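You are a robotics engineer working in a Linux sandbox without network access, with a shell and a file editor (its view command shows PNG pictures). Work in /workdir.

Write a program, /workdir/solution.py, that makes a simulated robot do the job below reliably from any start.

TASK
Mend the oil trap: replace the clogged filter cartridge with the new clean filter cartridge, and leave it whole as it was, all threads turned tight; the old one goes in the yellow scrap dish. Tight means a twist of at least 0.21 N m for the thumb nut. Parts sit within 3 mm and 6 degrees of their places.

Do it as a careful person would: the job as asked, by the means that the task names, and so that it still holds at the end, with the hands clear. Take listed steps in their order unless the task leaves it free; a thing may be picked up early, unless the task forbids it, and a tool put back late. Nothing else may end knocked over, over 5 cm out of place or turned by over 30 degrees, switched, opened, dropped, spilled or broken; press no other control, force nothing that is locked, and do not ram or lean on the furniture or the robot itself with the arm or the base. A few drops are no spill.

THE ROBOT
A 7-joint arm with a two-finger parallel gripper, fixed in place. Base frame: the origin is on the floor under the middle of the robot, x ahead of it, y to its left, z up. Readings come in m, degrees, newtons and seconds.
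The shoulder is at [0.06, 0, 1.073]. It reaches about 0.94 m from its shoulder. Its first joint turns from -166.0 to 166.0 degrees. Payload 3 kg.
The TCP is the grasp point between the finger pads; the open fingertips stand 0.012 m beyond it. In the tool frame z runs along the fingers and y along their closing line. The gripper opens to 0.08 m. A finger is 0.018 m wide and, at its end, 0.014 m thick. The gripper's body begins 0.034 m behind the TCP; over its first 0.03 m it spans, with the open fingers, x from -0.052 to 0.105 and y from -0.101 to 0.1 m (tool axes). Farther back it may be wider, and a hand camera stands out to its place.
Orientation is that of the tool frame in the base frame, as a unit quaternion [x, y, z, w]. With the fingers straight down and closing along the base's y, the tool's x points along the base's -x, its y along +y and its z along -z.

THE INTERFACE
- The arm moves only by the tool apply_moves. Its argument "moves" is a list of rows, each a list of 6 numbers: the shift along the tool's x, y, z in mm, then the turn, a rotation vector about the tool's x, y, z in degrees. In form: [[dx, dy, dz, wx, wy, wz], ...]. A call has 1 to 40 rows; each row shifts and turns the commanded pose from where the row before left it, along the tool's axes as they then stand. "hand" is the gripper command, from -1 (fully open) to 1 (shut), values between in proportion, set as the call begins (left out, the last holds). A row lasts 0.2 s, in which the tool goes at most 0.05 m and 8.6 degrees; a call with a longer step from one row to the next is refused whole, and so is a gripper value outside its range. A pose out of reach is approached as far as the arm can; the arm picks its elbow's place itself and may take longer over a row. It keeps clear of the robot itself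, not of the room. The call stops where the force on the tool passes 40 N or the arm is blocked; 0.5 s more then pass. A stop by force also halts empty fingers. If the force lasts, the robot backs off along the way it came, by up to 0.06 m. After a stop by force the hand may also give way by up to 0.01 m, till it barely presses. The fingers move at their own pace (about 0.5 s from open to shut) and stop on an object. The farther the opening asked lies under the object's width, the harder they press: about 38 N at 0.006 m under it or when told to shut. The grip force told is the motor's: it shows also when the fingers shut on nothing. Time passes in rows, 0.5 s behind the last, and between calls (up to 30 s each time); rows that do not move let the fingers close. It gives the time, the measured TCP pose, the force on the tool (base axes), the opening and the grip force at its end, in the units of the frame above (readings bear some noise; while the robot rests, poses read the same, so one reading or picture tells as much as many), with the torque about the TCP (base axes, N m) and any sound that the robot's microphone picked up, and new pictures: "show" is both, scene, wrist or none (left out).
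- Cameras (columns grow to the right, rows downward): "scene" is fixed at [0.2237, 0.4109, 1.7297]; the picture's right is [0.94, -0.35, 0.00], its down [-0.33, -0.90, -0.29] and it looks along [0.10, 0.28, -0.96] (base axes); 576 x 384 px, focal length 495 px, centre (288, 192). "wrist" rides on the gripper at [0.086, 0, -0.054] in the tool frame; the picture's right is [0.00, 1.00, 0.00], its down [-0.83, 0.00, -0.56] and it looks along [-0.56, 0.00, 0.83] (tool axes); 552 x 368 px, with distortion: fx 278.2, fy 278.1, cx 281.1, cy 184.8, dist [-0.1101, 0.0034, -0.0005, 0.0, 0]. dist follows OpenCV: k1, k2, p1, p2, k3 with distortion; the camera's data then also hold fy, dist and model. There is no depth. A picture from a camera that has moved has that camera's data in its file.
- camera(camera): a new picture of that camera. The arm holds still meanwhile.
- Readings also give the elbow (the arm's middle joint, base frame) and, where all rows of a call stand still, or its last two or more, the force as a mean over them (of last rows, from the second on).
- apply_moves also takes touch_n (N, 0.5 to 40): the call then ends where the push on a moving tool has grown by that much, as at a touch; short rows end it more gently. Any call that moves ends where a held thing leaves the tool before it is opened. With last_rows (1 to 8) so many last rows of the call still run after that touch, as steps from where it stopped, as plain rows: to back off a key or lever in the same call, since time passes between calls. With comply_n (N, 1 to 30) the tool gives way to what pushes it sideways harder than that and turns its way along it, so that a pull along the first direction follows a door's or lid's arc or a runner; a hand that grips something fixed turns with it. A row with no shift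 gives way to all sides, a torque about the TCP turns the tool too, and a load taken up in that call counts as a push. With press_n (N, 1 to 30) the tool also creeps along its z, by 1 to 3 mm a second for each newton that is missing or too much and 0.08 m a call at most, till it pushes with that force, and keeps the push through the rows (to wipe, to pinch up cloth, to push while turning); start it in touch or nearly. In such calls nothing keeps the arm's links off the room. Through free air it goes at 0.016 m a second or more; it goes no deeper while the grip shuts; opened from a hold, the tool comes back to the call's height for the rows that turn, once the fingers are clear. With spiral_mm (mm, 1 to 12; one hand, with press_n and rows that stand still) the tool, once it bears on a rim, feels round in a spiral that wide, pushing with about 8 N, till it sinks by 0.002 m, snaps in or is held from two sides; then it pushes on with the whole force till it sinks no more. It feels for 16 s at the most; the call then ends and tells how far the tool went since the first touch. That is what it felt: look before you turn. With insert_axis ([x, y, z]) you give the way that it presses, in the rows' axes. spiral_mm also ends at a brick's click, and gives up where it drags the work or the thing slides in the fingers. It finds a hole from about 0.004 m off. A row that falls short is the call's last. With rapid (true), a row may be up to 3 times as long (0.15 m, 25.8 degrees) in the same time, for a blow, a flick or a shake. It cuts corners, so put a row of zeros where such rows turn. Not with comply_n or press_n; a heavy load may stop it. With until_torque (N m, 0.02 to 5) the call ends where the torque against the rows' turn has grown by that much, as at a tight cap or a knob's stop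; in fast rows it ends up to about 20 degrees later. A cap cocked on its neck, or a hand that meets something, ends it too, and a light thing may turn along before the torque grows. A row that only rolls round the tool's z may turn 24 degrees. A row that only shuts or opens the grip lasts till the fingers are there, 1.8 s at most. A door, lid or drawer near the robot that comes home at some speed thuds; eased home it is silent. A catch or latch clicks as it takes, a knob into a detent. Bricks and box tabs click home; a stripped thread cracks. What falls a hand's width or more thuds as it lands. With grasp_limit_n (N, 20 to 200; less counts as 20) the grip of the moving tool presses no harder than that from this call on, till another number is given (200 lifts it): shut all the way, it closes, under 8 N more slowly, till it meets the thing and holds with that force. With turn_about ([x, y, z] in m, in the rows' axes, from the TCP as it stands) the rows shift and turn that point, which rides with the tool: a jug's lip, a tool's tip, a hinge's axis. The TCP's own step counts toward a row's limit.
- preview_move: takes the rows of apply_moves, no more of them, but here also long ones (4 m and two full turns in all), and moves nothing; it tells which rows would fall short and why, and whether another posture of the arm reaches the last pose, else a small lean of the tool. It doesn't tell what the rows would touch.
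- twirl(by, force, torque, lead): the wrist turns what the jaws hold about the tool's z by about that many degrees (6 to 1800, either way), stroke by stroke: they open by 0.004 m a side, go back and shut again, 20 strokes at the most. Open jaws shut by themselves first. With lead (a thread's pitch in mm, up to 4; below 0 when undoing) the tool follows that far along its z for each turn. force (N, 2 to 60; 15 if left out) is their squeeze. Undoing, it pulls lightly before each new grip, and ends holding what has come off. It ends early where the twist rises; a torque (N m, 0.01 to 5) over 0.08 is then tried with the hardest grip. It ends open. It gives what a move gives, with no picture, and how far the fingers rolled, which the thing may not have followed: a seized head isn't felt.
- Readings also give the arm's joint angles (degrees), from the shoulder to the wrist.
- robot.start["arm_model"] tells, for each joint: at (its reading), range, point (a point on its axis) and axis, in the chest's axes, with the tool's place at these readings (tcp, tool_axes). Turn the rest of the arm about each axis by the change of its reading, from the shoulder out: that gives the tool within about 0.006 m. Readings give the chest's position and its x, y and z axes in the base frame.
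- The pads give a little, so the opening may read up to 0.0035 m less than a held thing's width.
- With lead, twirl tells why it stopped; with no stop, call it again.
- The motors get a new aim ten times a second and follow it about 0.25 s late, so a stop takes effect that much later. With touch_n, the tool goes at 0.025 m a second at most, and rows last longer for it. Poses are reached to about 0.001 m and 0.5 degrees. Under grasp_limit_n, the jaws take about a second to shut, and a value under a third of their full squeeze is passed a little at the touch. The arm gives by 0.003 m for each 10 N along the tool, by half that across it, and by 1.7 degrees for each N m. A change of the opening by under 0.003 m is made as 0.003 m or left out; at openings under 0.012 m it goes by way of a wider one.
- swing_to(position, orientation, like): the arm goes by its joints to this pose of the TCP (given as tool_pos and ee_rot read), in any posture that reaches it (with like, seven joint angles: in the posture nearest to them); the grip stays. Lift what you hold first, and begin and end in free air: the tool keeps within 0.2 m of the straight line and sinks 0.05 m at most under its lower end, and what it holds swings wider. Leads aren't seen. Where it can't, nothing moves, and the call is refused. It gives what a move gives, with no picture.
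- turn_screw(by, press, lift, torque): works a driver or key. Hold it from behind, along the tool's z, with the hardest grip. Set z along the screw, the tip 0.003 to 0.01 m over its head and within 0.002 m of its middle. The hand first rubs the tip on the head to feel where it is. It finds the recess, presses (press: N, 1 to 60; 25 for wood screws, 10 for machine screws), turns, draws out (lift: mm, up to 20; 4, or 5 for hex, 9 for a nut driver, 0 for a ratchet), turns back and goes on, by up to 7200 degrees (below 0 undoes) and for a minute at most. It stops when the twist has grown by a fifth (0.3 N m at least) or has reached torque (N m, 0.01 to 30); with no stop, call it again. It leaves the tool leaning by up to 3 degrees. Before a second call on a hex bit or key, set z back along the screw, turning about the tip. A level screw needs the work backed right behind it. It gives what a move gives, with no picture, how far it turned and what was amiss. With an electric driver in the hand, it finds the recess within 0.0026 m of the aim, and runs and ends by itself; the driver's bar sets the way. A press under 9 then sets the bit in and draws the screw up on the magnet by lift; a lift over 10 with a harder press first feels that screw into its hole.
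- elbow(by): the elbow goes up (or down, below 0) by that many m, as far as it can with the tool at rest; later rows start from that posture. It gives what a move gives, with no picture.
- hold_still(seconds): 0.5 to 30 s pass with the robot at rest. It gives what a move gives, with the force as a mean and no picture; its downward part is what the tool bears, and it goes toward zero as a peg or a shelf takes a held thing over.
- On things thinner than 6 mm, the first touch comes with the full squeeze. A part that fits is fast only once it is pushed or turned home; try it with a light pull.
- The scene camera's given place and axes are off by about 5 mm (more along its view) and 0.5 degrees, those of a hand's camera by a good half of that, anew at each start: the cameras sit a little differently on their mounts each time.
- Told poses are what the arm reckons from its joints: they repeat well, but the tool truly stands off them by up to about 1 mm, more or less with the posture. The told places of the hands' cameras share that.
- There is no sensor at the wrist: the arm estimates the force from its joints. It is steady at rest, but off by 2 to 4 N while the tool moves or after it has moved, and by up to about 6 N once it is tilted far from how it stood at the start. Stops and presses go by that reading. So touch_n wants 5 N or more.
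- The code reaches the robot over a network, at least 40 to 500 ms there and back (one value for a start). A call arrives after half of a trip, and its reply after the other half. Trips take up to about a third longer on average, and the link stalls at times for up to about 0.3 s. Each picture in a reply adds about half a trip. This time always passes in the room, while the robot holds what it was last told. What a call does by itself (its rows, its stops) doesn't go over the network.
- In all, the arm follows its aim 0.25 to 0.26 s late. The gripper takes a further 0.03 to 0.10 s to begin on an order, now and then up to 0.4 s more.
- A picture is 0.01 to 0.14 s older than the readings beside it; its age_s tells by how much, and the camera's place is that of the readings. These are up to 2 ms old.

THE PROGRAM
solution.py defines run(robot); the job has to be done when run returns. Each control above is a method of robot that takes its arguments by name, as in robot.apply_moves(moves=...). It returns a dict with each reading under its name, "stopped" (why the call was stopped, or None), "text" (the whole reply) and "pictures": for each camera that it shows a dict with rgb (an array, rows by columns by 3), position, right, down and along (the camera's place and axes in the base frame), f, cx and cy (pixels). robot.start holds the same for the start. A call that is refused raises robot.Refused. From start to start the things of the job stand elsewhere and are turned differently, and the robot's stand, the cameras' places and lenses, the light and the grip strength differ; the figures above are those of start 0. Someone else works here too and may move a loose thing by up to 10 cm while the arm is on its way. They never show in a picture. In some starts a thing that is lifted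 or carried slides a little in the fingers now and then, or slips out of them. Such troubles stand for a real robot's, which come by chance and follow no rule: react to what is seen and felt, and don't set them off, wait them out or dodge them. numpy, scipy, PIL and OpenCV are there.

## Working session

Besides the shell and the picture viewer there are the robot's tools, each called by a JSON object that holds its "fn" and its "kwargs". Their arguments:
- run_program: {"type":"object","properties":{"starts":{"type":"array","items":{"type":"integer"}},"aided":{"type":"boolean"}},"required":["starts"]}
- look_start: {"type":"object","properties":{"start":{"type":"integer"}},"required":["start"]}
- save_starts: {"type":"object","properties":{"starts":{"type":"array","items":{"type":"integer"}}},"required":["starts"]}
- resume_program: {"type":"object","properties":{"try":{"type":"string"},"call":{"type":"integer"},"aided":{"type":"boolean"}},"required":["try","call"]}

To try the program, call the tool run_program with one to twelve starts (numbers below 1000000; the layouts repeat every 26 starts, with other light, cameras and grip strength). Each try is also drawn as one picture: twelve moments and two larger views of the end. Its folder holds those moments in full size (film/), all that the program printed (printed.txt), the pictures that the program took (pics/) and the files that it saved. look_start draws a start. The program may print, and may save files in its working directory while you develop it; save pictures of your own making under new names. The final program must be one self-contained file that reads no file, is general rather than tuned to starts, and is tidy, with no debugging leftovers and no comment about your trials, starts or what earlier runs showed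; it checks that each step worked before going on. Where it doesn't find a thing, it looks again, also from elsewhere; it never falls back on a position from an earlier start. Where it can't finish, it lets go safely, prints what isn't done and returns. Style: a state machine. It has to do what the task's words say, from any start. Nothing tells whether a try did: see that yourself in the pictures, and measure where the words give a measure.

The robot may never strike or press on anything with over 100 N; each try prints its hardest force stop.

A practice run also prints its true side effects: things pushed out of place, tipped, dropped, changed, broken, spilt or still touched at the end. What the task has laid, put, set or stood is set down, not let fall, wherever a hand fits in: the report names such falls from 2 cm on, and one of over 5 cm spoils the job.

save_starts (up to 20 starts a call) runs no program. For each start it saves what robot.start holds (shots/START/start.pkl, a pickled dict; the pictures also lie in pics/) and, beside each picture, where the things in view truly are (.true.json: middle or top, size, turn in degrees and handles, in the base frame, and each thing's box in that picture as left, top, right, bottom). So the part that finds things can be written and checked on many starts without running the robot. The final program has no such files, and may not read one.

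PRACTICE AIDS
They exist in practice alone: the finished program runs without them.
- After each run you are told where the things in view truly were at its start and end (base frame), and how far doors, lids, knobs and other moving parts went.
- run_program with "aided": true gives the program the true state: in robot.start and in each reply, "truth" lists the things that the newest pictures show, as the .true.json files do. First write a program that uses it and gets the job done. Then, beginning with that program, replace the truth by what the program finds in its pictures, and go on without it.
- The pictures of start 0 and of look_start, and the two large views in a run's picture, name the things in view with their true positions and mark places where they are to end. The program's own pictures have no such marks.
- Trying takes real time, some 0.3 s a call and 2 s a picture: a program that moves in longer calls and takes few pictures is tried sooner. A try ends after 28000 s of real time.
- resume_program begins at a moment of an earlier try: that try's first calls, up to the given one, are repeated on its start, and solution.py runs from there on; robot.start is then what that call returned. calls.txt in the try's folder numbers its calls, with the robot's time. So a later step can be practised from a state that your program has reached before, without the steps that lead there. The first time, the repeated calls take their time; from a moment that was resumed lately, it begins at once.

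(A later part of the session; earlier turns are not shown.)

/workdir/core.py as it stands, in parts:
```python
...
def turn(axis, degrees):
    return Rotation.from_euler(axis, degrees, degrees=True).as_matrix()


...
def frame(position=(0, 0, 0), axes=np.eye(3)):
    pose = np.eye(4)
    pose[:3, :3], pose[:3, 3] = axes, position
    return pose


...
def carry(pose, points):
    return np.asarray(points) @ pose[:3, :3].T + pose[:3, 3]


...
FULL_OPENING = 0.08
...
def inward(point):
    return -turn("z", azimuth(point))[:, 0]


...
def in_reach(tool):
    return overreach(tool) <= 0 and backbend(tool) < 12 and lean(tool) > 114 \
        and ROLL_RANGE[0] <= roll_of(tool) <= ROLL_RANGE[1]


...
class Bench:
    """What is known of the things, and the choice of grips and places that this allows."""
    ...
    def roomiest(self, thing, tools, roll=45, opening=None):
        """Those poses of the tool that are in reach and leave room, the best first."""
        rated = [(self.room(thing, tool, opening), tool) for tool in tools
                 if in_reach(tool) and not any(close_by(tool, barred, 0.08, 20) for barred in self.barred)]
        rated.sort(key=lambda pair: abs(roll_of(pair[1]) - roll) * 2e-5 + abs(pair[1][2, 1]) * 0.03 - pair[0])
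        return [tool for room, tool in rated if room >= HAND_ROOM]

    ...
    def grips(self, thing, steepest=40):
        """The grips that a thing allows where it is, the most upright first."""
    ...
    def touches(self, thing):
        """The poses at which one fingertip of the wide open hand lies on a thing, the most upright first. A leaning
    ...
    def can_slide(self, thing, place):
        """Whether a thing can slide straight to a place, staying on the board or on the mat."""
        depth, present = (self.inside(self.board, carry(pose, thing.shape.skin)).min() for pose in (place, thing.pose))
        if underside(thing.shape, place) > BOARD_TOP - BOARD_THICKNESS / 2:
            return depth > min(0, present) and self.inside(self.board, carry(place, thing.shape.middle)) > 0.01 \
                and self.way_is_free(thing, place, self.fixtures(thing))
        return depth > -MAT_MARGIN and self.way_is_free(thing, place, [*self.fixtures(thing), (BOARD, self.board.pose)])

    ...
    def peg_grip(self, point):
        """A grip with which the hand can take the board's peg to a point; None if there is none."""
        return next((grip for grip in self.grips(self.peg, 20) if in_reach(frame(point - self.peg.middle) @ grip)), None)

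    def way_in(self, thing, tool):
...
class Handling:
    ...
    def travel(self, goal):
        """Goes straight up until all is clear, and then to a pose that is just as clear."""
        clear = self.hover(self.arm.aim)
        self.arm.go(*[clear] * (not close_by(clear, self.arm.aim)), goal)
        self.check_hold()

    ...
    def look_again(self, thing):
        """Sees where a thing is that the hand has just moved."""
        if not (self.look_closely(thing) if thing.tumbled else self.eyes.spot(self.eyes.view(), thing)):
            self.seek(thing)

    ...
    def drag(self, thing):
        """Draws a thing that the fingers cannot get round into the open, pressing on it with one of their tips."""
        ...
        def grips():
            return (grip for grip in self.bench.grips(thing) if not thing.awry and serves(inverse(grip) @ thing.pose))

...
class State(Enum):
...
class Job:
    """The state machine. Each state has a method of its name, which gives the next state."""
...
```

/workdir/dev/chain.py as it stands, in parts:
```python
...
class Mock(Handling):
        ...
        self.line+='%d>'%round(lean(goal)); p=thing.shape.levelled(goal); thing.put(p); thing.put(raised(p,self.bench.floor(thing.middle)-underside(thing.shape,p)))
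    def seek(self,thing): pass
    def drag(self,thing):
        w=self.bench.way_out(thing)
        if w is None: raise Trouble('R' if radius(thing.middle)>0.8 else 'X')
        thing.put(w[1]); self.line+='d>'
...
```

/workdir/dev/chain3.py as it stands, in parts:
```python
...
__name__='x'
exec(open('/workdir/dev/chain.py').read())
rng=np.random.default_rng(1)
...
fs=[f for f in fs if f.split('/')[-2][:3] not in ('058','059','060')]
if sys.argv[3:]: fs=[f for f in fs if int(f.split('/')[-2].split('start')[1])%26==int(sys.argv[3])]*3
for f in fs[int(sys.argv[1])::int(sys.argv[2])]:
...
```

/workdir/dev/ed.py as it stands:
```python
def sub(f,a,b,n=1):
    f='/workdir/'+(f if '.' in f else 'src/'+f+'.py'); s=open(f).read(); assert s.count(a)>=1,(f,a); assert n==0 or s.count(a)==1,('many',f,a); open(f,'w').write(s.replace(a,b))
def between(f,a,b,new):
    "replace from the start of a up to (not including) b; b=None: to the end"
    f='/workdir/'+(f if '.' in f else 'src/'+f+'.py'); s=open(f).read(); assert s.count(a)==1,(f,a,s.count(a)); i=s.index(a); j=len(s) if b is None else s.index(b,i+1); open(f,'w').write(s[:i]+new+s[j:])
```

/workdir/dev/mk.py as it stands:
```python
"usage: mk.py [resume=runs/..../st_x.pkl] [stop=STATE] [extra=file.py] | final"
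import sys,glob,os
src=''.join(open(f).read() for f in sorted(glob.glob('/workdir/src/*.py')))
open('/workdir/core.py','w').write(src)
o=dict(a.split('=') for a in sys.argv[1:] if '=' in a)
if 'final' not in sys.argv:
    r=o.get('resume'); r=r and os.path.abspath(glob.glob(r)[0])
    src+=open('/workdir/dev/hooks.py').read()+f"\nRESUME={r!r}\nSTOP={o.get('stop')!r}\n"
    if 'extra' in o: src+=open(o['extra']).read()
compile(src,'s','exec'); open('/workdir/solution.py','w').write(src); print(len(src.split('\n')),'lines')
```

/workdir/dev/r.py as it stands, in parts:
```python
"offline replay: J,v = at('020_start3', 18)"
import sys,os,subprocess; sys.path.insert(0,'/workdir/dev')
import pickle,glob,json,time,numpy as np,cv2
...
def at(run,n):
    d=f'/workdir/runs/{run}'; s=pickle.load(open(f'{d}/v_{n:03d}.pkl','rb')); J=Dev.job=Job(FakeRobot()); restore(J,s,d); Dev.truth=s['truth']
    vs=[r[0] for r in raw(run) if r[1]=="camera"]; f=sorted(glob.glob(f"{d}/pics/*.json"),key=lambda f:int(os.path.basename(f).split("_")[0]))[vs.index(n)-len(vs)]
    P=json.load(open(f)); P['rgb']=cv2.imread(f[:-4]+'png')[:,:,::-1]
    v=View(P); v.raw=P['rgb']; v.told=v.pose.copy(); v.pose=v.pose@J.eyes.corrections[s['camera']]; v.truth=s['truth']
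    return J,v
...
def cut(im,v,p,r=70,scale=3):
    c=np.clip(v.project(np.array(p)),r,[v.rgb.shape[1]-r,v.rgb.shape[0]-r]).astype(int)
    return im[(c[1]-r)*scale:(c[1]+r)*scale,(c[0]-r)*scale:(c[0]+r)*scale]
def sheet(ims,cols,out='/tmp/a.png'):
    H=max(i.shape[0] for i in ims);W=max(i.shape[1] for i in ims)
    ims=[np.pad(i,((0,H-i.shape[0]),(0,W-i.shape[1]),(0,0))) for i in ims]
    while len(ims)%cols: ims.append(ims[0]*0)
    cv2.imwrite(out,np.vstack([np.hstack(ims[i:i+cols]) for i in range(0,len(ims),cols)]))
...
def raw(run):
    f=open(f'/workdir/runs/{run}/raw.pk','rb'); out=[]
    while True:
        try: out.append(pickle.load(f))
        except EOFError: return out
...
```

View /tmp/a.png

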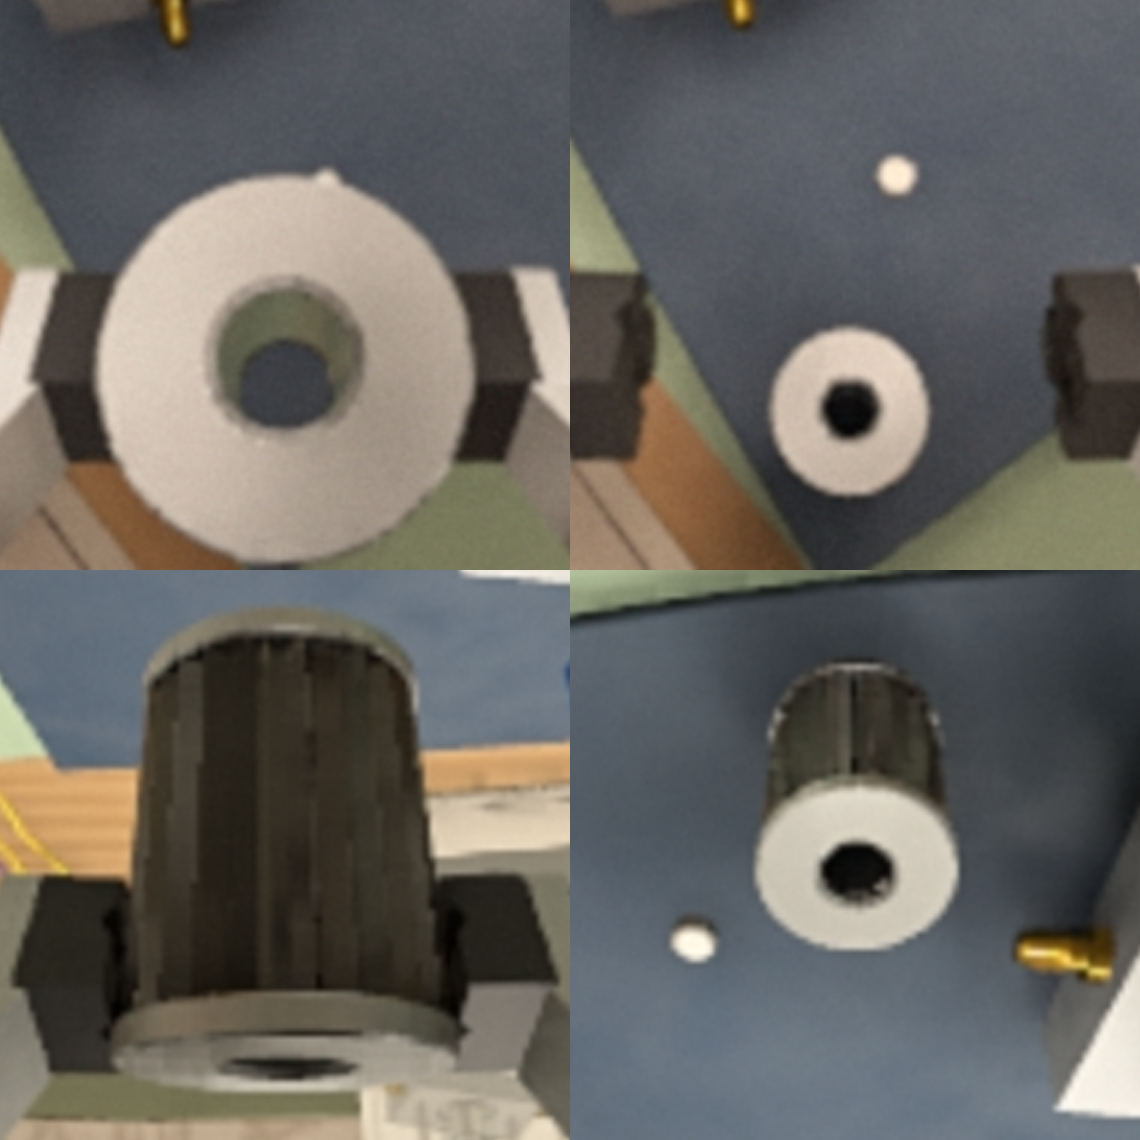

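```bash
cd /workdir && for d in runs/*/; do l=$(grep -h "see_held clean cartridge\|see_held clogged" $d/log.txt 2>/dev/null | grep -E "local \[ *-(1[5-9]|2[0-9]|3[0-9])" | head -3 | cut -c1-150); if [ -n "$l" ]; then echo "$d $(ls $d/pics 2>/dev/null | wc -l)"; echo "$l"; fi; done
```

```text
runs/022_start0/ 0
[17 48] see_held clean cartridge True [0.74, 1.15] err [-0.9  0.4  1.2] tilt 90.4/90 tool-err [ 1.3  0.4 -0.8] local [-33.1   0.5 -14.3] (0.3s)
[56 139] see_held clean cartridge True [1.52, 1.48] err [-0.  -0.5 -0.7] tilt 0.5/0 tool-err [-0.6  0.4  0.4] local [-27.8  -0.1  14.9] (0.3s)
runs/023_start0/ 0
[18 53] see_held clean cartridge True [0.95, 0.97] err [-0.8 -0.8  0.7] tilt 89.7/90 tool-err [ 1.2  0.6 -0.3] local [-30.8  -0.3 -13.3] (0.5s)
[23 86] see_held clean cartridge True [0.93, 0.94] err [-0.4  0.3  0.7] tilt 90.1/90 tool-err [ 0.1  0.5 -0.7] local [-30.9  -0.1 -13.5] (0.4s)
[28 118] see_held clean cartridge True [0.95, 0.97] err [-0.3 -0.5  1.2] tilt 90.1/90 tool-err [ 0.9  0.1 -0.9] local [-30.6   0.2 -13.4] (0.4s)
runs/024_start0/ 0
[20 56] see_held clean cartridge True [1.15, 1.15] err [-0.2  0.2  0.6] tilt 89.9/90 tool-err [-0.   0.1 -0.7] local [-31.4   0.2 -12.8] (0.4s)
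[34 89] see_held clean cartridge True [1.51, 1.52] err [ 0.2 -0.6  0.3] tilt 0.6/0 tool-err [ 0.1 -0.5 -0.5] local [-30.4   0.1  15.2] (0.3s)
runs/041_start234/ 0
[265 702] see_held clean cartridge True [1.52, 1.52] err [ 0.5  0.6 -0.4] tilt 0.8/179 tool-err [-0.3 -0.8  0.3] local [-30.8  -0.3  14.4] (0.4s)
runs/045_start24/ 0
[179 388] see_held clean cartridge True [1.03, 1.03] err [-0.3 -0.1  1. ] tilt 90.3/90 tool-err [ 0.3 -0.  -1. ] local [-32.4  -0.3   5.9] (0.5s)
[193 423] see_held clean cartridge True [1.54, 1.54] err [-0.9 -0.1 -0. ] tilt 0.7/0 tool-err [-0.5  0.1 -0.8] local [-29.1  -0.2  17.6] (0.5s)
runs/049_start312/ 0
[21 52] see_held clean cartridge None [1.11, 1.11] err [0.1 0.7 0.9] tilt 90.1/90 tool-err [-0.3 -0.1 -1.1] local [-30.2  -0.1 -10.1] (0.1s)
[80 177] see_held clean cartridge None [1.05, 1.05] err [ 0.5  0.2 -0.1] tilt 89.7/90 tool-err [-0.5  0.2  0.1] local [-33.    0.9   6.3] (0.1s)
[95 216] see_held clean cartridge None [0.41, 0.41, 0.59] err [ 0.1 -0.   1. ] tilt 0.1/7 tool-err [ 0.9  0.2 -0.4] local [-29.2  -3.5  17.3] (0.3s)
runs/049_start318/ 0
[196 420] see_held clogged cartridge None [1.16, 1.16] err [0.9 0.6 0.3] tilt 90.0/90 tool-err [-1.   0.3 -0.3] local [-32.8  -0.3   5.9] (0.1s)
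runs/053_start318/ 0
[246 552] see_held clogged cartridge None [1.2, 1.44, 1.44] err [ 0.3  0.2 -1. ] tilt 0.1/179 tool-err [-0.7 -0.   0.8] local [-29.1  -0.7  17.7] (0.1
runs/063_start364/ 218
[21 60] see_held clean cartridge None [0.7, 1.1, 1.1, 1.1] err [ 0.1  0.4 -0.2] tilt 90.1/90 tool-err [-0.2 -0.4  0.2] local [-33.7  -0.2 -10.1] (0.2s
[35 92] see_held clean cartridge None [1.05, 1.53, 1.52] err [ 0.  -0.3 -0.9] tilt 0.3/1 tool-err [-0.7  0.3  0.5] local [-29.1   0.5  18.1] (0.1s)
runs/068_start402/ 264
[270 591] see_held clean cartridge None [0.0, 0.0, 0.0, 1.03, 1.19] err [-1.1 -0.2  0.4] tilt 90.0/90 tool-err [ 0.6 -0.9 -0.4] local [-33.4   0.4   2
[284 626] see_held clean cartridge None [0.97, 1.53, 1.35] err [ 0.5  0.7 -0.2] tilt 0.2/0 tool-err [-0.3 -0.8 -0.1] local [-27.6  -0.8  17.6] (0.1s)
runs/068_start407/ 212
[231 518] see_held clean cartridge None [0.9, 1.53, 1.53] err [ 0.2 -0.1 -0.9] tilt 0.4/0 tool-err [-0.8  0.2  0.5] local [-28.9   0.1  16.9] (0.1s)
runs/070_start312/ 114
[22 50] see_held clean cartridge None [1.09, 1.03, 1.03] err [-0.1  0.3  0.5] tilt 89.9/90 tool-err [-0.  -0.2 -0.6] local [-30.4   0.1 -10.2] (0.1s)
[37 82] see_held clean cartridge None [0.97, 1.52, 1.52] err [ 0.5  0.3 -0.1] tilt 0.3/1 tool-err [0.2 0.1 0.6] local [-28.9  -0.1  17.6] (0.1s)
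runs/070_start393/ 240
[207 425] see_held clean cartridge None [0.91, 1.41, 1.4] err [-1.3  0.6 -0.9] tilt 0.2/180 tool-err [-0.2  0.6  1.6] local [-28.7   0.1  16.8] (0.1s)
runs/072_start312/ 34
[244 518] see_held clean cartridge None [0.85, 1.37, 1.37] err [ 0.4  0.8 -0.6] tilt 13.7/14 tool-err [-0.2 -0.5  0.9] local [-33.1  -1.4  10.2] (0.1s
runs/073_start416/ 24
[21 61] see_held clean cartridge None [1.07, 1.06, 1.06] err [ 1.3 -0.5  0.2] tilt 89.9/90 tool-err [-1.  -0.8 -0.6] local [-31.4  -0.2  -9.8] (0.1s)
runs/074_start416/ 140
[21 62] see_held clean cartridge None [1.02, 1.06, 1.05] err [1.2 0.4 1.3] tilt 89.8/90 tool-err [-0.7 -0.2 -1.6] local [-31.   -0.2 -10.5] (0.1s)
[36 102] see_held clean cartridge None [0.68, 0.86, 1.54, 1.55] err [-0.  -0.7 -0.7] tilt 0.6/0 tool-err [-0.8  0.5 -0.1] local [-29.4   0.4  17.3] (0
runs/074_start442/ 140
[21 64] see_held clean cartridge None [1.08, 1.1, 1.12] err [-0.5  0.   0.8] tilt 89.7/90 tool-err [ 0.3  0.5 -0.8] local [-30.5   0.  -10.5] (0.1s)
[36 99] see_held clean cartridge None [0.92, 1.57, 1.57] err [ 0.2 -0.1 -0.8] tilt 0.1/0 tool-err [-0.7  0.1  0.5] local [-29.2   0.2  18.4] (0.1s)
runs/078_start0/ 30
[23 65] see_held clean cartridge None [1.08, 1.09, 1.1] err [-0.5 -0.2 -0.4] tilt 89.9/90 tool-err [-0.5  0.3  0.2] local [-30.6   0.5  -8.5] (0.2s)
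[38 100] see_held clean cartridge None [1.02, 1.52, 1.51] err [-0.3  0.  -1.2] tilt 0.2/0 tool-err [-0.9 -0.   0.8] local [-28.9   0.3  17.8] (0.1s)
runs/078_start26/ 30
[23 70] see_held clean cartridge None [1.05, 1.04, 1.04] err [-1.1  0.5  0.7] tilt 89.7/90 tool-err [ 0.9  1.  -0.5] local [-30.1   0.  -10. ] (0.2s)
[38 105] see_held clean cartridge None [0.98, 1.53, 1.54] err [-2.6 -0.8 -1.8] tilt 0.1/1 tool-err [-2.7 -1.1 -1.4] local [-29.8  -0.8  17.5] (0.1s)
runs/078_start52/ 30
[22 70] see_held clean cartridge None [1.05, 1.1, 1.12] err [-0.7 -0.4  0.7] tilt 89.7/90 tool-err [ 0.6  0.7 -0.6] local [-30.4   0.6  -9.9] (0.1s)
[37 103] see_held clean cartridge None [1.01, 1.56, 1.56] err [ 0.2 -0.2 -0.5] tilt 0.4/0 tool-err [-0.4  0.3  0.2] local [-28.9   0.1  17.9] (0.1s)
runs/086_start312/ 92
[24 66] see_held clean cartridge None [1.05, 1.13, 1.13] err [0.4 0.6 1.3] tilt 89.7/90 tool-err [-0.2 -0.4 -1.5] local [-29.4  -0.1  -9.9] (0.2s)
[38 99] see_held clean cartridge None [0.93, 1.53, 1.52] err [ 0.7  0.7 -0.2] tilt 0.1/0 tool-err [ 0.3 -0.1  1. ] local [-28.6   0.2  17.9] (0.1s)
runs/089_start546/ 216
[24 64] see_held clean cartridge None [1.04, 1.11, 1.11] err [1.4 0.9 0.2] tilt 90.0/90 tool-err [-1.5  0.1 -0.8] local [-31.3   1.2 -10.4] (0.2s)
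[39 102] see_held clean cartridge None [0.6, 0.83, 0.74, 1.55, 1.55] err [-0.1 -0.5  0.1] tilt 0.1/0 tool-err [-0.1  0.4 -0.4] local [-28.4   0.3  16.
runs/092_start531/ 24
[71 224] see_held clean cartridge None [0.86, 1.45, 1.45] err [-0.3 -0.1 -0.9] tilt 0.2/180 tool-err [-0.7 -0.3  0.6] local [-29.    0.2  17. ] (0.1s)
```

```bash
cd /workdir && cat > /tmp/t.py <<'E'
import sys; sys.path.insert(0,"/workdir/dev")
from r import *
ims=[]
for run,n in (('092_start531',71),('070_start393',207),('063_start364',35),('068_start402',284),('068_start407',231),('074_start416',36),('078_start0',38),('086_start312',38),('089_start546',39)):
    J,v=at(run,n); im=cv2.resize(v.raw[:,:,::-1].copy(),None,fx=3,fy=3,interpolation=cv2.INTER_CUBIC)
    c=cut(im,v,carry(J.bench.clean.pose,(0,0,.05)),70).copy(); cv2.putText(c,run,(5,20),0,.6,(0,255,255),2); ims.append(c)
sheet(ims,3)
E
python3 /tmp/t.py
```

```text
(no output)
```

View /tmp/a.png

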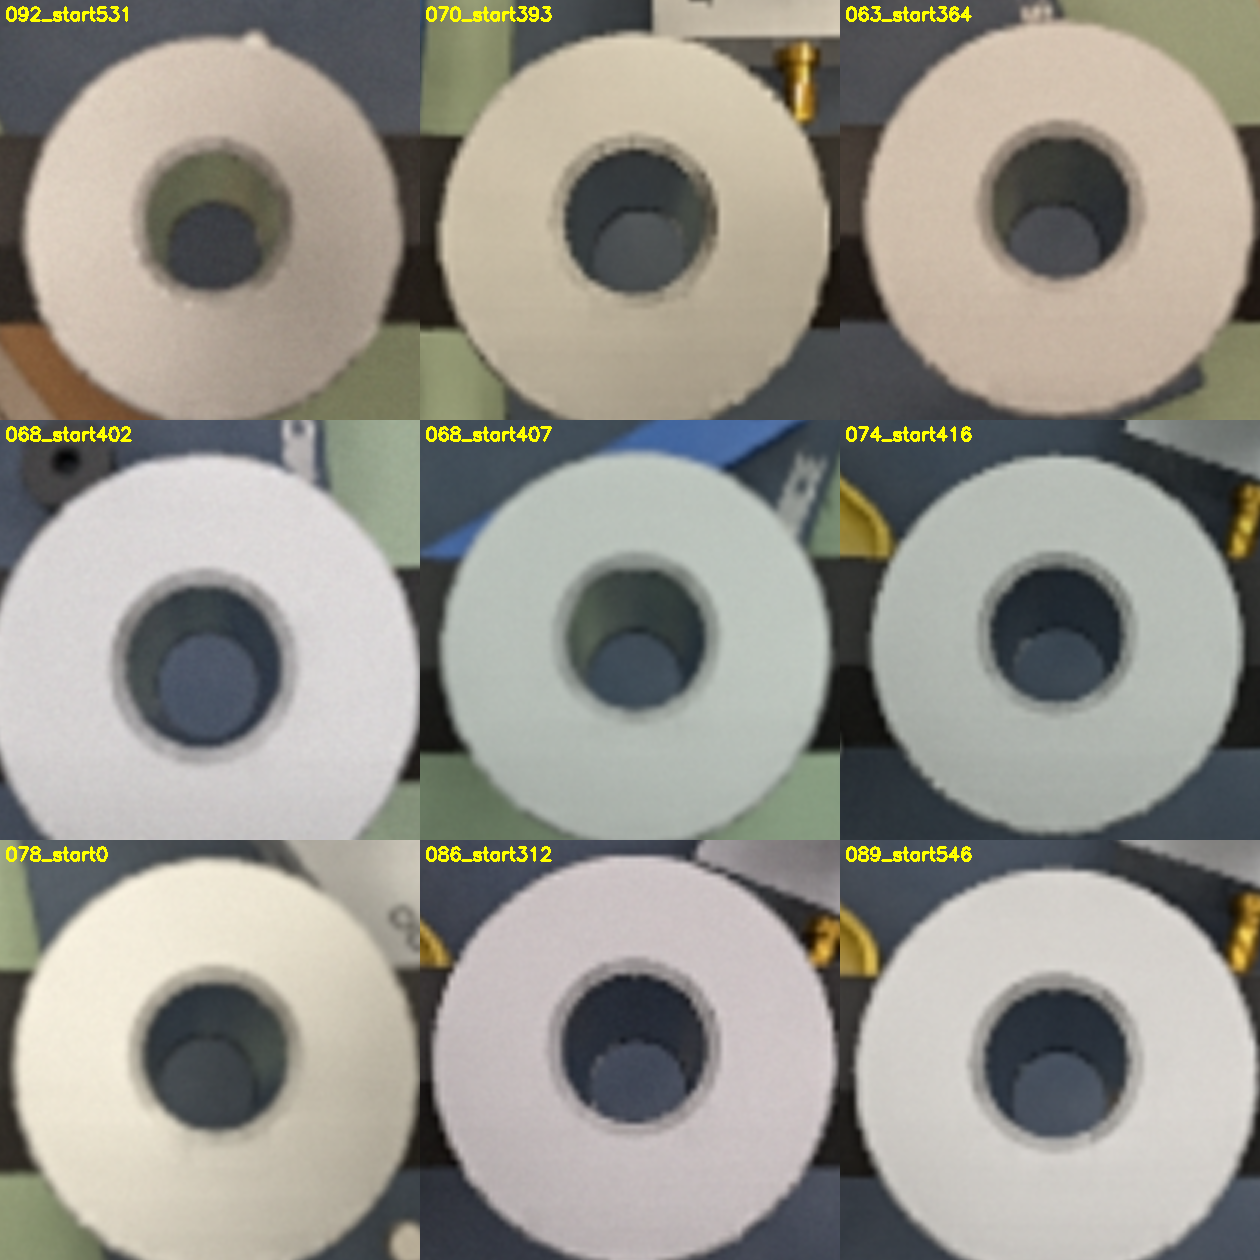

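```bash
cd /workdir; grep -l "'press_n': 7" runs/*/log.txt | head -20; awk 'length>120 {print FILENAME": "FNR}' src/*.py; (timeout 500 python3 dev/chain3.py 0 12 > /tmp/c1.txt 2>&1 &); timeout 500 python3 dev/chain3.py 7 12 | awk '{print}' | cut -c1-110; sleep 20; cut -c1-110 /tmp/c1.txt
```

```text
runs/039_start29/log.txt
runs/040_start46/log.txt
runs/048_start302/log.txt
runs/049_start318/log.txt
runs/068_start402/log.txt
runs/068_start403/log.txt
runs/068_start404/log.txt
runs/068_start406/log.txt
runs/074_start417/log.txt
runs/077_start312/log.txt
src/f_bench.py: 420
041_start35 9 T>0>0>0>0>0>sssssT> ok 14s
048_start307 21 0>0>0>0>0>sssss ok 13s
Traceback (most recent call last):
  File "/workdir/dev/chain3.py", line 28, in <module>
    while J.state is not State.INSPECT: J.state=getattr(J,J.state.name.lower())()
                                                ~~~~~~~~~~~~~~~~~~~~~~~~~~~~~~~^^
  File "prog", line 2239, in ready_cartridge
  File "prog", line 1743, in look_again
  File "prog", line 1369, in view
AttributeError: 'FakeRobot' object has no attribute 'camera'Traceback (most recent call last):
  File "/workdir/dev/chain3.py", line 28, in <module>
    while J.state is not State.INSPECT: J.state=getattr(J,J.state.name.lower())()
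                                                ~~~~~~~~~~~~~~~~~~~~~~~~~~~~~~~^^
  File "prog", line 2239, in ready_cartridge
  File "prog", line 1743, in look_again
  File "prog", line 1369, in view
AttributeError: 'FakeRobot' object has no attribute 'camera'
```

```bash
cd /workdir && python3 - <<'E'
import sys; sys.path.insert(0,'dev')
from ed import *
sub('f_bench','''        return next((grip for grip in self.grips(self.peg, 20) if in_reach(frame(point - self.peg.middle) @ grip)), None)
''','''        shift = frame(point - self.peg.middle)
        return next((grip for grip in self.grips(self.peg, 20) if in_reach(shift @ grip)), None)
''')
p='/workdir/dev/chain.py'; s=open(p).read()
s=s.replace("    def seek(self,thing): pass\n","    def seek(self,thing): pass\n    def travel(self,g): pass\n    def look_again(self,t): pass\n")
open(p,'w').write(s)
p='/workdir/dev/chain3.py'; s=open(p).read()
s=s.replace("if sys.argv[3:]:","fs=[f for f in fs if os.path.exists(os.path.dirname(f)+'/st_000_SURVEY.pkl')][::-1]\nif sys.argv[3:]:")
open(p,'w').write(s)
E
(timeout 540 python3 dev/chain3.py 0 2 > /tmp/c1.txt 2>&1 &); timeout 540 python3 dev/chain3.py 1 2 > /tmp/c2.txt 2>&1; sleep 3; cat /tmp/c1.txt /tmp/c2.txt | sort -k2,2n | cut -c1-110; for r in 039_start29 040_start46 048_start302 077_start312; do grep -B6 -A5 -m1 "'press_n': 7" runs/$r/log.txt | grep -v "^\[.*\]   \." | cut -c1-150; echo; done
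```

```text
074_start416 0 90>0>0>0>0>0>0>sssss ok 23s
074_start442 0 90>0>0>0>0>0>0>sssss ok 27s
077_start312 0 90>0>0>0>0>0>0>sssss ok 21s
078_start0 0 90>0>0>0>0>0>0>sssss ok 22s
078_start26 0 90>0>0>0>0>0>0>sssss ok 20s
078_start52 0 90>0>0>0>0>0>0>sssss ok 20s
086_start312 0 90>0>0>0>0>0>0>sssss ok 21s
089_start546 0 90>0>0>0>0>0>0>sssss ok 22s
074_start417 1 0>0>0>0>0>sssss ok 13s
089_start547 1 0>0>0>0>0>sssss ok 15s
073_start418 2 0>0>0>0>0>0>sssss ok 14s
074_start418 2 0>0>0>0>0>0>sssss ok 13s
077_start366 2 0>0>0>0>0>0>sssss ok 14s
078_start2 2 0>0>0>0>0>0>sssss ok 16s
086_start314 2 0>0>0>0>0>0>sssss ok 13s
086_start366 2 0>0>0>0>0>0>sssss ok 14s
074_start420 4 0>T>0>0>0>0>0>sssssT> ok 18s
078_start4 4 0>T>0>0>0>0>0>sssssT> ok 17s
084_start524 4 0>T>0>0>0>0>0>sssssT> ok 17s
085_start368 4 0>T>0>0>0>0>0>sssssT> ok 17s
086_start368 4 0>T>0>0>0>0>0>sssssT> ok 18s
084_start525 5 T>0>0>0>0>0>sssssT> ok 13s
085_start525 5 T>0>0>0>0>0>sssssT> ok 13s
084_start526 6 0>0>0>0>0>sssss ok 12s
085_start526 6 0>0>0>0>0>sssss ok 11s
078_start7 7 0>0>0>0>0>0>sssss ok 14s
084_start527 7 0>0>0>0>0>0>sssss ok 15s
085_start527 7 0>0>0>0>0>0>sssss ok 14s
086_start527 7 0>0>0>0>0>0>sssss ok 13s
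084_start528 8 0>0>0>0>0>sssss ok 12s
085_start528 8 0>0>0>0>0>sssss ok 12s
084_start529 9 T>0>0>0>0>0>sssssT> ok 15s
084_start530 10 T>0>0>0>0>0>sssssT> ok 13s
076_start505 11 T>0>0>0>0>0>0>sssssT> ok 17s
077_start323 11 0>0>0>0>0>0>sssss ok 15s
077_start401 11 0>0>0>0>0>0>sssss ok 15s
077_start505 11 0>0>0>0>0>0>sssss ok 15s
078_start401 11 0>0>0>0>0>0>sssss ok 16s
078_start505 11 0>0>0>0>0>0>sssss ok 15s
084_start531 11 0>0>0>0>0>0>sssss ok 14s
086_start401 11 0>0>0>0>0>0>sssss ok 14s
086_start505 11 0>0>0>0>0>0>sssss ok 14s
086_start531 11 0>0>0>0>0>0>sssss ok 14s
084_start532 12 0>0>0>0>0>sssss ok 12s
085_start532 12 0>0>0>0>0>sssss ok 13s
084_start533 13 0>0>0>0>0>sssss ok 12s
085_start533 13 0>0>0>0>0>sssss ok 11s
084_start534 14 T>0>0>0>0>0>sssssT> ok 12s
084_start535 15 0>0>0>0>0>sssss ok 12s
085_start535 15 0>0>0>0>0>sssss ok 12s
089_start536 16 0>0>0>0>0>sssss ok 11s
089_start537 17 T>0>0>0>0>0>sssssT> ok 12s
078_start18 18 0>0>0>0>0>0>sssss ok 14s
086_start356 18 0>0>0>0>0>0>sssss ok 17s
089_start538 18 0>0>0>0>0>0>sssss ok 13s
077_start19 19 0>0>0>0>0>0>sssss ok 14s
086_start331 19 0>0>0>0>0>0>sssss ok 13s
089_start539 19 0>0>0>0>0>0>sssss ok 15s
089_start540 20 T>0>0>0>0>0>sssssT> ok 15s
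089_start541 21 0>0>0>0>0>sssss ok 20s
077_start360 22 0>0>0>0>0>0>sssss ok 13s
078_start48 22 0>0>0>0>0>0>sssss ok 13s
085_start516 22 0>0>0>0>0>0>sssss ok 14s
086_start360 22 0>0>0>0>0>0>sssss ok 14s
086_start516 22 0>0>0>0>0>0>sssss ok 13s
089_start542 22 0>0>0>0>0>0>sssss ok 14s
089_start543 23 0>0>0>0>0>sssss ok 12s
085_start388 24 0>0>0>0>0>sssss ok 11s
089_start544 24 0>0>0>0>0>sssss ok 11s
074_start415 25 0>0>0>0>0>sssss ok 12s
077_start363 25 0>0>0>0>0>sssss ok 12s
089_start545 25 0>0>0>0>0>sssss ok 13s
[198 368] spot clamp bar 1.04 [1.04] err [0.8 0.5 0. ] tilt 0.0/0 dyaw 0.2 (0.0s)
[202 381] !! TRUE clamp bar at rest [-59.8 -33.5  -0.   -0. ] [0.232, 0.401, 0.726] 0 -1.0
[203 387] !! TRUE clamp bar at rest [ 1.1  3.  -0.  -0. ] [0.232, 0.401, 0.726] 0 -1.0
[205 388] spot clamp bar 1.02 [1.02] err [ 0.  -0.6  0. ] tilt 0.0/0 dyaw 0.4 (0.0s)

[297 582] spot first thumb nut 1.23 [1.23] err [-0.2 -0.1  0.5] tilt 0.0/0 yaw -5.0 (0.0s)
[301 593] !! TRUE first thumb nut at rest [-14.8  10.1  -0.5   1. ] [0.355, 0.719, 0.735] 1 -4.0
[302 600] !! TRUE first thumb nut at rest [ 9.9 -2.1 -0.5  0. ] [0.355, 0.719, 0.735] 0 -4.0
[303 600] spot first thumb nut 1.23 [0.22, 1.23] err [-0.4 -0.2  0.5] tilt 0.0/0 yaw -4.0 (0.1s)

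[198 376] spot clamp bar 1.03 [1.03] err [-0.4  0.7  0. ] tilt 0.0/0 dyaw -0.6 (0.0s)
[202 387] !! TRUE clamp bar at rest [ 4.4 -4.7 -0.  -0. ] [0.411, 0.617, 0.734] 0 -57.0
[203 393] !! TRUE clamp bar at rest [-18.9  19.3  -0.    0. ] [0.411, 0.617, 0.734] 0 -57.0
[205 394] spot clamp bar 1.00 [0.02, 0.64, 1.0] err [-0.7  0.7  0. ] tilt 0.0/0 dyaw -0.7 (0.8s)

[41 130] spot clean cartridge 1.13 [1.13] err [ 0.6  0.  -0.5] tilt 90.0/90 (0.0s)
[45 144] !! TRUE clean cartridge at rest [31.4 16.   0.5 -0. ] [0.732, 0.622, 0.739] 90 87.0
[46 150] !! TRUE clean cartridge at rest [125.6  12.8   0.5   0. ] [0.732, 0.622, 0.739] 90 87.0
```

```bash
cd /workdir && cat > dev/dragtest.py <<'E'

def _way(self, thing):
    place = frame(0.04 * inward(thing.middle) @ turn('z', -40)) @ thing.pose
    for way in range(0, 360, 20):
        place = frame(0.04 * turn('z', way) @ inward(thing.middle)) @ thing.pose
        if self.can_slide(thing, place):
            shifts = [frame((place - thing.pose)[:3, 3] * share) for share in np.linspace(1, 0.1, 7)]
            for touch in islice(self.touches(thing), 40):
                if all(self.roomiest(thing, [shift @ touch], opening=FULL_OPENING) for shift in shifts):
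                    return touch, place
Bench.way_out = _way
def _ready(self):
    self.handling.seek(self.bench.clean)
    for _ in range(2):
        self.handling.drag(self.bench.clean)
    return State.DONE
Job.ready_cartridge = _ready
E
python3 dev/mk.py extra=dev/dragtest.py
```

```text
2552 lines
```

{"fn": "run_program", "kwargs": {"starts": [3,12,15], "aided": true}}

```text
start 3: the program ran to its end; ended at 71 s after 33 calls; force stops 0; side effects: none; picture: runs/093_start3/film.png
truly, at the start (base frame, m): oil trap base middle [0.285, 0.557, 0.787], turned -1.0 degrees; clean filter cartridge middle [0.468, 0.573, 0.753], turned 62.0 degrees; trap bowl middle [0.285, 0.557, 0.788], turned -1.0 degrees; clamp bar middle [0.285, 0.557, 0.827], turned -1.0 degrees; thumb nut middle [0.229, 0.558, 0.84], turned -1.0 degrees; thumb nut middle [0.341, 0.556, 0.84], turned -1.0 degrees; clogged filter cartridge middle [0.285, 0.557, 0.78], turned -1.0 degrees; yellow scrap dish top [0.18, 0.689, 0.732], turned 2.0 degrees
truly, at the end (base frame, m): oil trap base middle [0.285, 0.557, 0.787], turned -1.0 degrees; clean filter cartridge middle [0.424, 0.555, 0.747], turned 139.0 degrees; trap bowl middle [0.285, 0.557, 0.788], turned -1.0 degrees; clamp bar middle [0.285, 0.557, 0.827], turned -1.0 degrees; thumb nut middle [0.229, 0.558, 0.84], turned -1.0 degrees; thumb nut middle [0.341, 0.556, 0.84], turned -1.0 degrees; clogged filter cartridge middle [0.285, 0.557, 0.78], turned -1.0 degrees; yellow scrap dish top [0.18, 0.689, 0.732], turned 2.0 degrees; parts board middle [0.372, 0.615, 0.727], turned 2.0 degrees; yellow toner plug middle [0.684, 0.642, 0.726], turned -180.0 degrees; purple toner plug middle [0.727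, 0.642, 0.726], turned -180.0 degrees; yellow toner plug middle [0.705, 0.702, 0.726], turned -180.0 degrees; scrap dish middle [0.18, 0.689, 0.74], turned 2.0 degrees; red toner plug middle [0.769, 0.642, 0.726], turned -180.0 degrees; purple toner plug middle [0.748, 0.702, 0.726], turned -180.0 degrees; orange toner plug middle [0.812, 0.642, 0.726], turned -180.0 degrees
calls 33 sim 71s real 90s cpu 17s

start 12: the program ran to its end; ended at 69 s after 32 calls; force stops 0; side effects: none; picture: runs/093_start12/film.png
truly, at the start (base frame, m): oil trap base middle [0.783, 0.106, 0.787], turned -42.0 degrees; clean filter cartridge middle [0.764, -0.023, 0.753], turned 145.0 degrees; trap bowl middle [0.783, 0.106, 0.788], turned -42.0 degrees; clamp bar middle [0.783, 0.106, 0.827], turned -42.0 degrees; thumb nut middle [0.742, 0.144, 0.84], turned -42.0 degrees; thumb nut middle [0.825, 0.069, 0.84], turned -42.0 degrees; clogged filter cartridge middle [0.783, 0.106, 0.78], turned -42.0 degrees; yellow scrap dish top [0.603, 0.283, 0.732], turned -110.0 degrees
truly, at the end (base frame, m): oil trap base middle [0.783, 0.106, 0.787], turned -42.0 degrees; clean filter cartridge middle [0.766, -0.022, 0.753], turned 145.0 degrees; trap bowl middle [0.783, 0.106, 0.788], turned -42.0 degrees; clamp bar middle [0.783, 0.106, 0.827], turned -42.0 degrees; thumb nut middle [0.742, 0.144, 0.84], turned -42.0 degrees; thumb nut middle [0.825, 0.069, 0.84], turned -42.0 degrees; clogged filter cartridge middle [0.783, 0.106, 0.78], turned -42.0 degrees; yellow scrap dish top [0.603, 0.283, 0.732], turned -110.0 degrees; yellow toner plug middle [0.867, -0.03, 0.726], turned 135.0 degrees; purple toner plug middle [0.897, -0.06, 0.726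], turned 135.0 degrees; red toner plug middle [0.927, -0.09, 0.726], turned 135.0 degrees; yellow toner plug middle [0.925, -0.003, 0.726], turned 135.0 degrees; purple toner plug middle [0.955, -0.033, 0.726], turned 135.0 degrees; orange toner plug middle [0.957, -0.12, 0.726], turned 135.0 degrees; red toner plug middle [0.985, -0.063, 0.726], turned 135.0 degrees; blue toner plug middle [0.987, -0.15, 0.726], turned 135.0 degrees
calls 32 sim 69s real 90s cpu 17s

start 15: the program ran to its end; ended at 71 s after 33 calls; force stops 0; side effects: none; picture: runs/093_start15/film.png
truly, at the start (base frame, m): oil trap base middle [0.358, 0.683, 0.787], turned -14.0 degrees; clean filter cartridge middle [0.287, 0.541, 0.753], turned -119.0 degrees; trap bowl middle [0.358, 0.683, 0.788], turned -14.0 degrees; clamp bar middle [0.358, 0.683, 0.827], turned -14.0 degrees; thumb nut middle [0.304, 0.697, 0.84], turned -14.0 degrees; thumb nut middle [0.412, 0.669, 0.84], turned -14.0 degrees; clogged filter cartridge middle [0.358, 0.683, 0.78], turned -14.0 degrees; yellow scrap dish top [0.158, 0.685, 0.732], turned 171.0 degrees; parts board middle [0.262, 0.613, 0.727], turned -2.0 degrees; scrap dish middle [0.158, 0.685, 0.74], turned 171.0 degrees
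truly, at the end (base frame, m): oil trap base middle [0.358, 0.683, 0.787], turned -14.0 degrees; clean filter cartridge middle [0.295, 0.494, 0.746], turned 166.0 degrees; trap bowl middle [0.358, 0.683, 0.788], turned -14.0 degrees; clamp bar middle [0.358, 0.683, 0.827], turned -14.0 degrees; thumb nut middle [0.304, 0.697, 0.84], turned -14.0 degrees; thumb nut middle [0.412, 0.669, 0.84], turned -14.0 degrees; clogged filter cartridge middle [0.358, 0.683, 0.78], turned -14.0 degrees; yellow scrap dish top [0.158, 0.685, 0.732], turned 171.0 degrees; parts board middle [0.262, 0.613, 0.727], turned -2.0 degrees; scrap dish middle [0.158, 0.685, 0.74], turned 171.0 degrees; yellow toner plug middle [0.584, 0.642, 0.726], turned -180.0 degrees; purple toner plug middle [0.627, 0.642, 0.726], turned -180.0 degrees; yellow toner plug middle [0.605, 0.702, 0.726], turned -180.0 degrees
calls 33 sim 70s real 88s cpu 14s
```

```bash
cd /workdir && for s in 3 12 15; do W=190 dev/lg 093_start$s 15 40 all | grep -v "hand'" ; echo; done
```

```text
[16 37] . apply 6 [-103.7 -71.4 129.4 0. -0. -44.8] {} -> [516.6 580.2 880.3] F [0.3, -1.3, 0.1] w 0.0799
[17 37] spot clean cartridge 1.33 [1.33] err [ 0.7 0.4 -0. ]
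[18 38] . apply 1 [-1. 1.3 -0. -0.1 -0.2 0.1] {} -> [515.1 581. 879.3] F [0.1, -0.7, -1.1] w 0.0799
[19 42] . apply 18 [-0. 0. 81.7 0. 0. 0. ] {'touch_n': 11} -> [515.1 580.3 798. ] F [-0.3, 0.2, 0.6] w 0.0799
[20 44] . apply 8 [-0.4 -0. 13. -0. -0. 0. ] {'touch_n': 7} -> [514.8 580.6 790.3] F [-1.1, -2.5, 6.3] w 0.0799 ["stopped in row 8: the force on the tool changed by as much as was asked; the
[21 47] !! TRUE clean cartridge at rest [-12.7 -16.4 6. 40. ] [0.456, 0.557, 0.759] 40 63.0
[21 47] . apply 11 [28.3 28.3 0.1 0. 0. 0. ] {'press_n': 7, 'insert_axis': [-0.0, -0.0, 1.0]} -> [490.5 548.9 796.3] F [-0.6, 0.0, 4.6] w 0.0799
[22 51] !! TRUE clean cartridge at rest [-7.8 0.9 -6. 90. ] [0.439, 0.541, 0.747] 90 137.0
[22 51] . apply 18 [ -0.4 0.6 -84.1 0. 0. 0. ] {'touch_n': 22} -> [491.4 548.2 875.9] F [-0.5, -0.6, -1.4] w 0.0799
[23 51] spot clean cartridge 1.15 [0.2, 1.15] err [-0.1 1.2 -0.1] tilt 90.0/90
[25 54] . apply 1 [ 1.1 5.6 -1.8 0.2 0.2 4.1] {} -> [486.2 546.2 877.9] F [1.3, 0.8, 0.2] w 0.0799
[26 55] . apply 1 [-0.4 0.5 -2.1 -0.4 -0.3 -0. ] {} -> [485.4 546.8 880.4] F [0.3, -0.4, -0.8] w 0.0799
[27 55] spot clean cartridge 1.18 [1.18] err [ 0.1 0.8 -0.1] tilt 90.0/90
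[28 56] . apply 1 [ 0.2 -0.1 -0. -0. 0.1 0.1] {} -> [485.4 546.8 880.1] F [0.2, -0.4, -0.8] w 0.0799
[29 60] . apply 20 [ 0.3 -0.1 94.3 -0. 0.1 0.1] {'touch_n': 11} -> [484.5 546.8 785. ] F [-0.3, -0.3, -1.2] w 0.0799
[30 63] . apply 8 [ 0.2 -0.6 12.6 -0. 0.1 0.1] {'touch_n': 7} -> [485.9 546.7 776.6] F [-0.4, -0.3, -0.5] w 0.0799 ["stopped in row 8: the force on the tool changed by as much as was asked; 
[31 66] !! TRUE clean cartridge at rest [ -8.1 -10.8 10.1 31. ] [0.431, 0.531, 0.757] 121 -156.0
[31 66] . apply 11 [30.5 25.9 0.3 0. -0. 0. ] {'press_n': 7, 'insert_axis': [-0.0, -0.0, 1.0]} -> [461.7 514. 779.9] F [-1.7, -0.2, 7.4] w 0.0799
[32 71] !! TRUE clean cartridge at rest [ 8.1 45.6 0.1 -0. ] [0.424, 0.555, 0.747] 90 139.0
[32 71] . apply 22 [ -0.1 1.4 -100.9 0. 0. 0. ] {'touch_n': 22} -> [460.5 513.6 876.4] F [1.1, 2.0, -0.1] w 0.0799
[33 71] spot clean cartridge 1.01 [0.0, 0.28, 1.01] err [ 0.2 0.8 -0.1] tilt 90.0/90
[33 71] PRINT calls 33 sim 71s real 90s cpu 17s

[15 35] . apply 6 [-104.8 -69.6 129.8 0.1 0.1 -45.1] {} -> [797.6 -57.1 880.4] F [0.3, -0.5, 1.9] w 0.0799
[16 35] spot clean cartridge 1.36 [1.36] err [ 0.3 1.4 -0. ]
[17 36] . apply 1 [ 0. 1.4 -0. -0.1 -0. 0.1] {} -> [796.3 -56.2 880.4] F [0.4, -0.5, 0.8] w 0.0799
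[18 40] . apply 18 [-0.2 0.1 82.3 -0.1 0. -0.1] {'touch_n': 11} -> [796.6 -55.8 798.9] F [-0.8, 1.8, 2.1] w 0.0799
[19 43] . apply 8 [ 0.1 0. 13.4 -0.1 0. -0.1] {'touch_n': 7} -> [796.8 -55.9 790.3] F [-0.1, 2.5, 1.6] w 0.0799 ["stopped in row 8: the force on the tool changed by as much as was asked; the
[20 46] !! TRUE clean cartridge at rest [-5.3 -3.4 4. 15. ] [0.759, -0.025, 0.757] 15 144.0
[20 46] . apply 11 [36.3 16.8 -0.1 0. 0. 0. ] {'press_n': 7, 'insert_axis': [-0.0, -0.0, 1.0]} -> [758.8 -68.9 788.5] F [-1.6, 3.1, 3.8] w 0.0799
[21 50] !! TRUE clean cartridge at rest [38.8 12.8 0. 0. ] [0.766, -0.022, 0.753] 0 145.0
[21 50] . apply 20 [ -0.3 0.3 -91.7 0. 0. 0. ] {'touch_n': 22} -> [758.7 -68.7 877.8] F [-1.4, 0.9, -0.1] w 0.0799
[22 50] spot clean cartridge 1.30 [0.0, 0.21, 1.3] err [ 1.1 0.3 -0. ]
[24 54] . apply 2 [-38.4 -18.4 -1. 0.1 0.1 -0.1] {} -> [800.1 -55.8 880.1] F [0.4, 0.8, -0.7] w 0.0799
[25 54] spot clean cartridge 1.37 [1.37] err [ 0.3 -0.3 0. ]
[26 55] . apply 1 [ 1.3 0.3 -0. -0. 0.1 -0.1] {} -> [797.8 -57.2 878.7] F [0.8, 3.1, -0.6] w 0.0799
[27 56] . apply 1 [-1. -0. -1.3 -0. 0.1 -0.2] {} -> [798.8 -55.7 880.9] F [0.5, 1.4, -0.8] w 0.0799
[28 60] . apply 18 [ 0.3 -0.3 82.5 0.1 -0.1 0.2] {'touch_n': 11} -> [799. -56.1 797.3] F [-0.1, 2.3, 1.6] w 0.0799
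[29 62] . apply 8 [ 0.3 0. 12.6 -0. 0.1 -0.1] {'touch_n': 7} -> [799. -56.2 790.3] F [0.7, -0.1, 0.4] w 0.0799 ["stopped in row 8: the force on the tool changed by as much as was asked; the 
[30 64] !! TRUE clean cartridge at rest [-15.3 -4.7 6. 33. ] [0.751, -0.027, 0.759] 33 138.0
[30 64] . apply 10 [36.3 16.8 -0.1 0. 0. 0. ] {'press_n': 7, 'insert_axis': [-0.0, -0.0, 1.0]} -> [761. -68.5 789.2] F [-4.1, 0.7, 4.5] w 0.0799
[31 69] !! TRUE clean cartridge at rest [36.9 12.2 0. 0. ] [0.766, -0.022, 0.753] 0 145.0
[31 69] . apply 20 [ 0.4 0.5 -91.1 0. 0. 0. ] {'touch_n': 22} -> [760.6 -68. 878.3] F [-0.9, 2.1, 2.1] w 0.0799
[32 69] spot clean cartridge 1.30 [0.0, 0.32, 1.3] err [ 1.5 1. -0. ]
[32 69] PRINT calls 32 sim 69s real 90s cpu 17s

[16 36] . apply 6 [-104.9 -71.7 130.3 0.1 -0. -44.9] {} -> [330. 558.7 880.3] F [1.0, 0.2, -0.8] w 0.0799
[17 36] spot clean cartridge 1.34 [1.34] err [-0.2 -0.3 0. ]
[18 37] . apply 1 [ 0.2 0. 0. -0.2 -0.2 0.1] {} -> [330.4 558.3 880.4] F [1.2, -0.4, -0.9] w 0.0799
[19 42] . apply 18 [-0. 0.1 82.3 -0.1 0.1 0. ] {'touch_n': 11} -> [330.9 558.5 799.3] F [2.7, -1.7, -1.5] w 0.0799
[20 44] . apply 8 [-0.1 0.3 13.7 0.2 -0. 0. ] {'touch_n': 7} -> [330.9 558.5 789.9] F [2.0, -0.5, 0.5] w 0.0799 ["stopped in row 8: the force on the tool changed by as much as was asked; the
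[21 47] !! TRUE clean cartridge at rest [ -8.8 -19.7 6. 41. ] [0.278, 0.521, 0.759] 41 -119.0
[21 47] . apply 11 [28.2 28.3 0.2 0. 0. 0. ] {'press_n': 7, 'insert_axis': [-0.0, -0.0, 1.0]} -> [314.2 521.6 796.9] F [1.0, -1.1, 5.9] w 0.0799
[22 51] !! TRUE clean cartridge at rest [ 5.5 -6. -6. 90. ] [0.277, 0.498, 0.747] 90 165.0
[22 51] . apply 18 [ -0. 0.2 -83.3 0. 0. 0. ] {'touch_n': 22} -> [314.5 520.9 877.8] F [2.2, -0.1, 0.3] w 0.0799
[23 51] spot clean cartridge 1.27 [0.01, 1.27] err [-0.2 0.5 -0.1] tilt 90.0/90
[25 54] . apply 3 [ 7.4 90.4 -0.9 0.2 0. -2.1] {} -> [234.6 478.6 878.5] F [1.8, -0.7, -0.8] w 0.0799
[26 55] . apply 1 [-0.7 0.3 -1.5 -0.5 -0.2 -0.3] {} -> [233.1 479.5 879.5] F [1.2, -0.4, -0.1] w 0.0799
[27 55] spot clean cartridge 1.13 [1.13] err [ 0.1 0.3 -0.1] tilt 90.0/90
[28 56] . apply 1 [ 0.6 -0.3 -0. 0.1 -0. -0.1] {} -> [234.3 479. 879.3] F [1.6, -0.4, 0.0] w 0.0799
[29 60] . apply 20 [-0. -0. 93.7 0.1 -0. -0.1] {'touch_n': 11} -> [234. 479.5 786.4] F [1.5, -0.1, 1.0] w 0.0799
[30 62] . apply 8 [ 0.3 0.1 13.3 -0. 0.1 0.1] {'touch_n': 7} -> [234.4 479.5 776.9] F [0.2, 0.5, 1.9] w 0.0799 ["stopped in row 8: the force on the tool changed by as much as was asked; the 
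[31 65] !! TRUE clean cartridge at rest [17.9 -5.3 -0.9 0. ] [0.295, 0.493, 0.746] 90 166.0
[31 65] . apply 11 [ 24.7 -31.5 0. 0. 0. 0. ] {'press_n': 7, 'insert_axis': [-0.0, -0.0, 1.0]} -> [273. 470.8 773.9] F [-0.6, -1.5, 2.6] w 0.0799
[32 70] !! TRUE clean cartridge at rest [-20.7 4.8 -0.9 0. ] [0.295, 0.494, 0.746] 90 166.0
[32 70] . apply 23 [ -0.4 -0.2 -106.2 0. 0. 0. ] {'touch_n': 22} -> [272.5 470.2 878.3] F [0.8, 0.6, -0.6] w 0.0799
[33 70] spot clean cartridge 1.11 [0.0, 1.11] err [-0.2 -0.4 0.9] tilt 90.0/90
[33 70] PRINT calls 33 sim 70s real 88s cpu 14s
```

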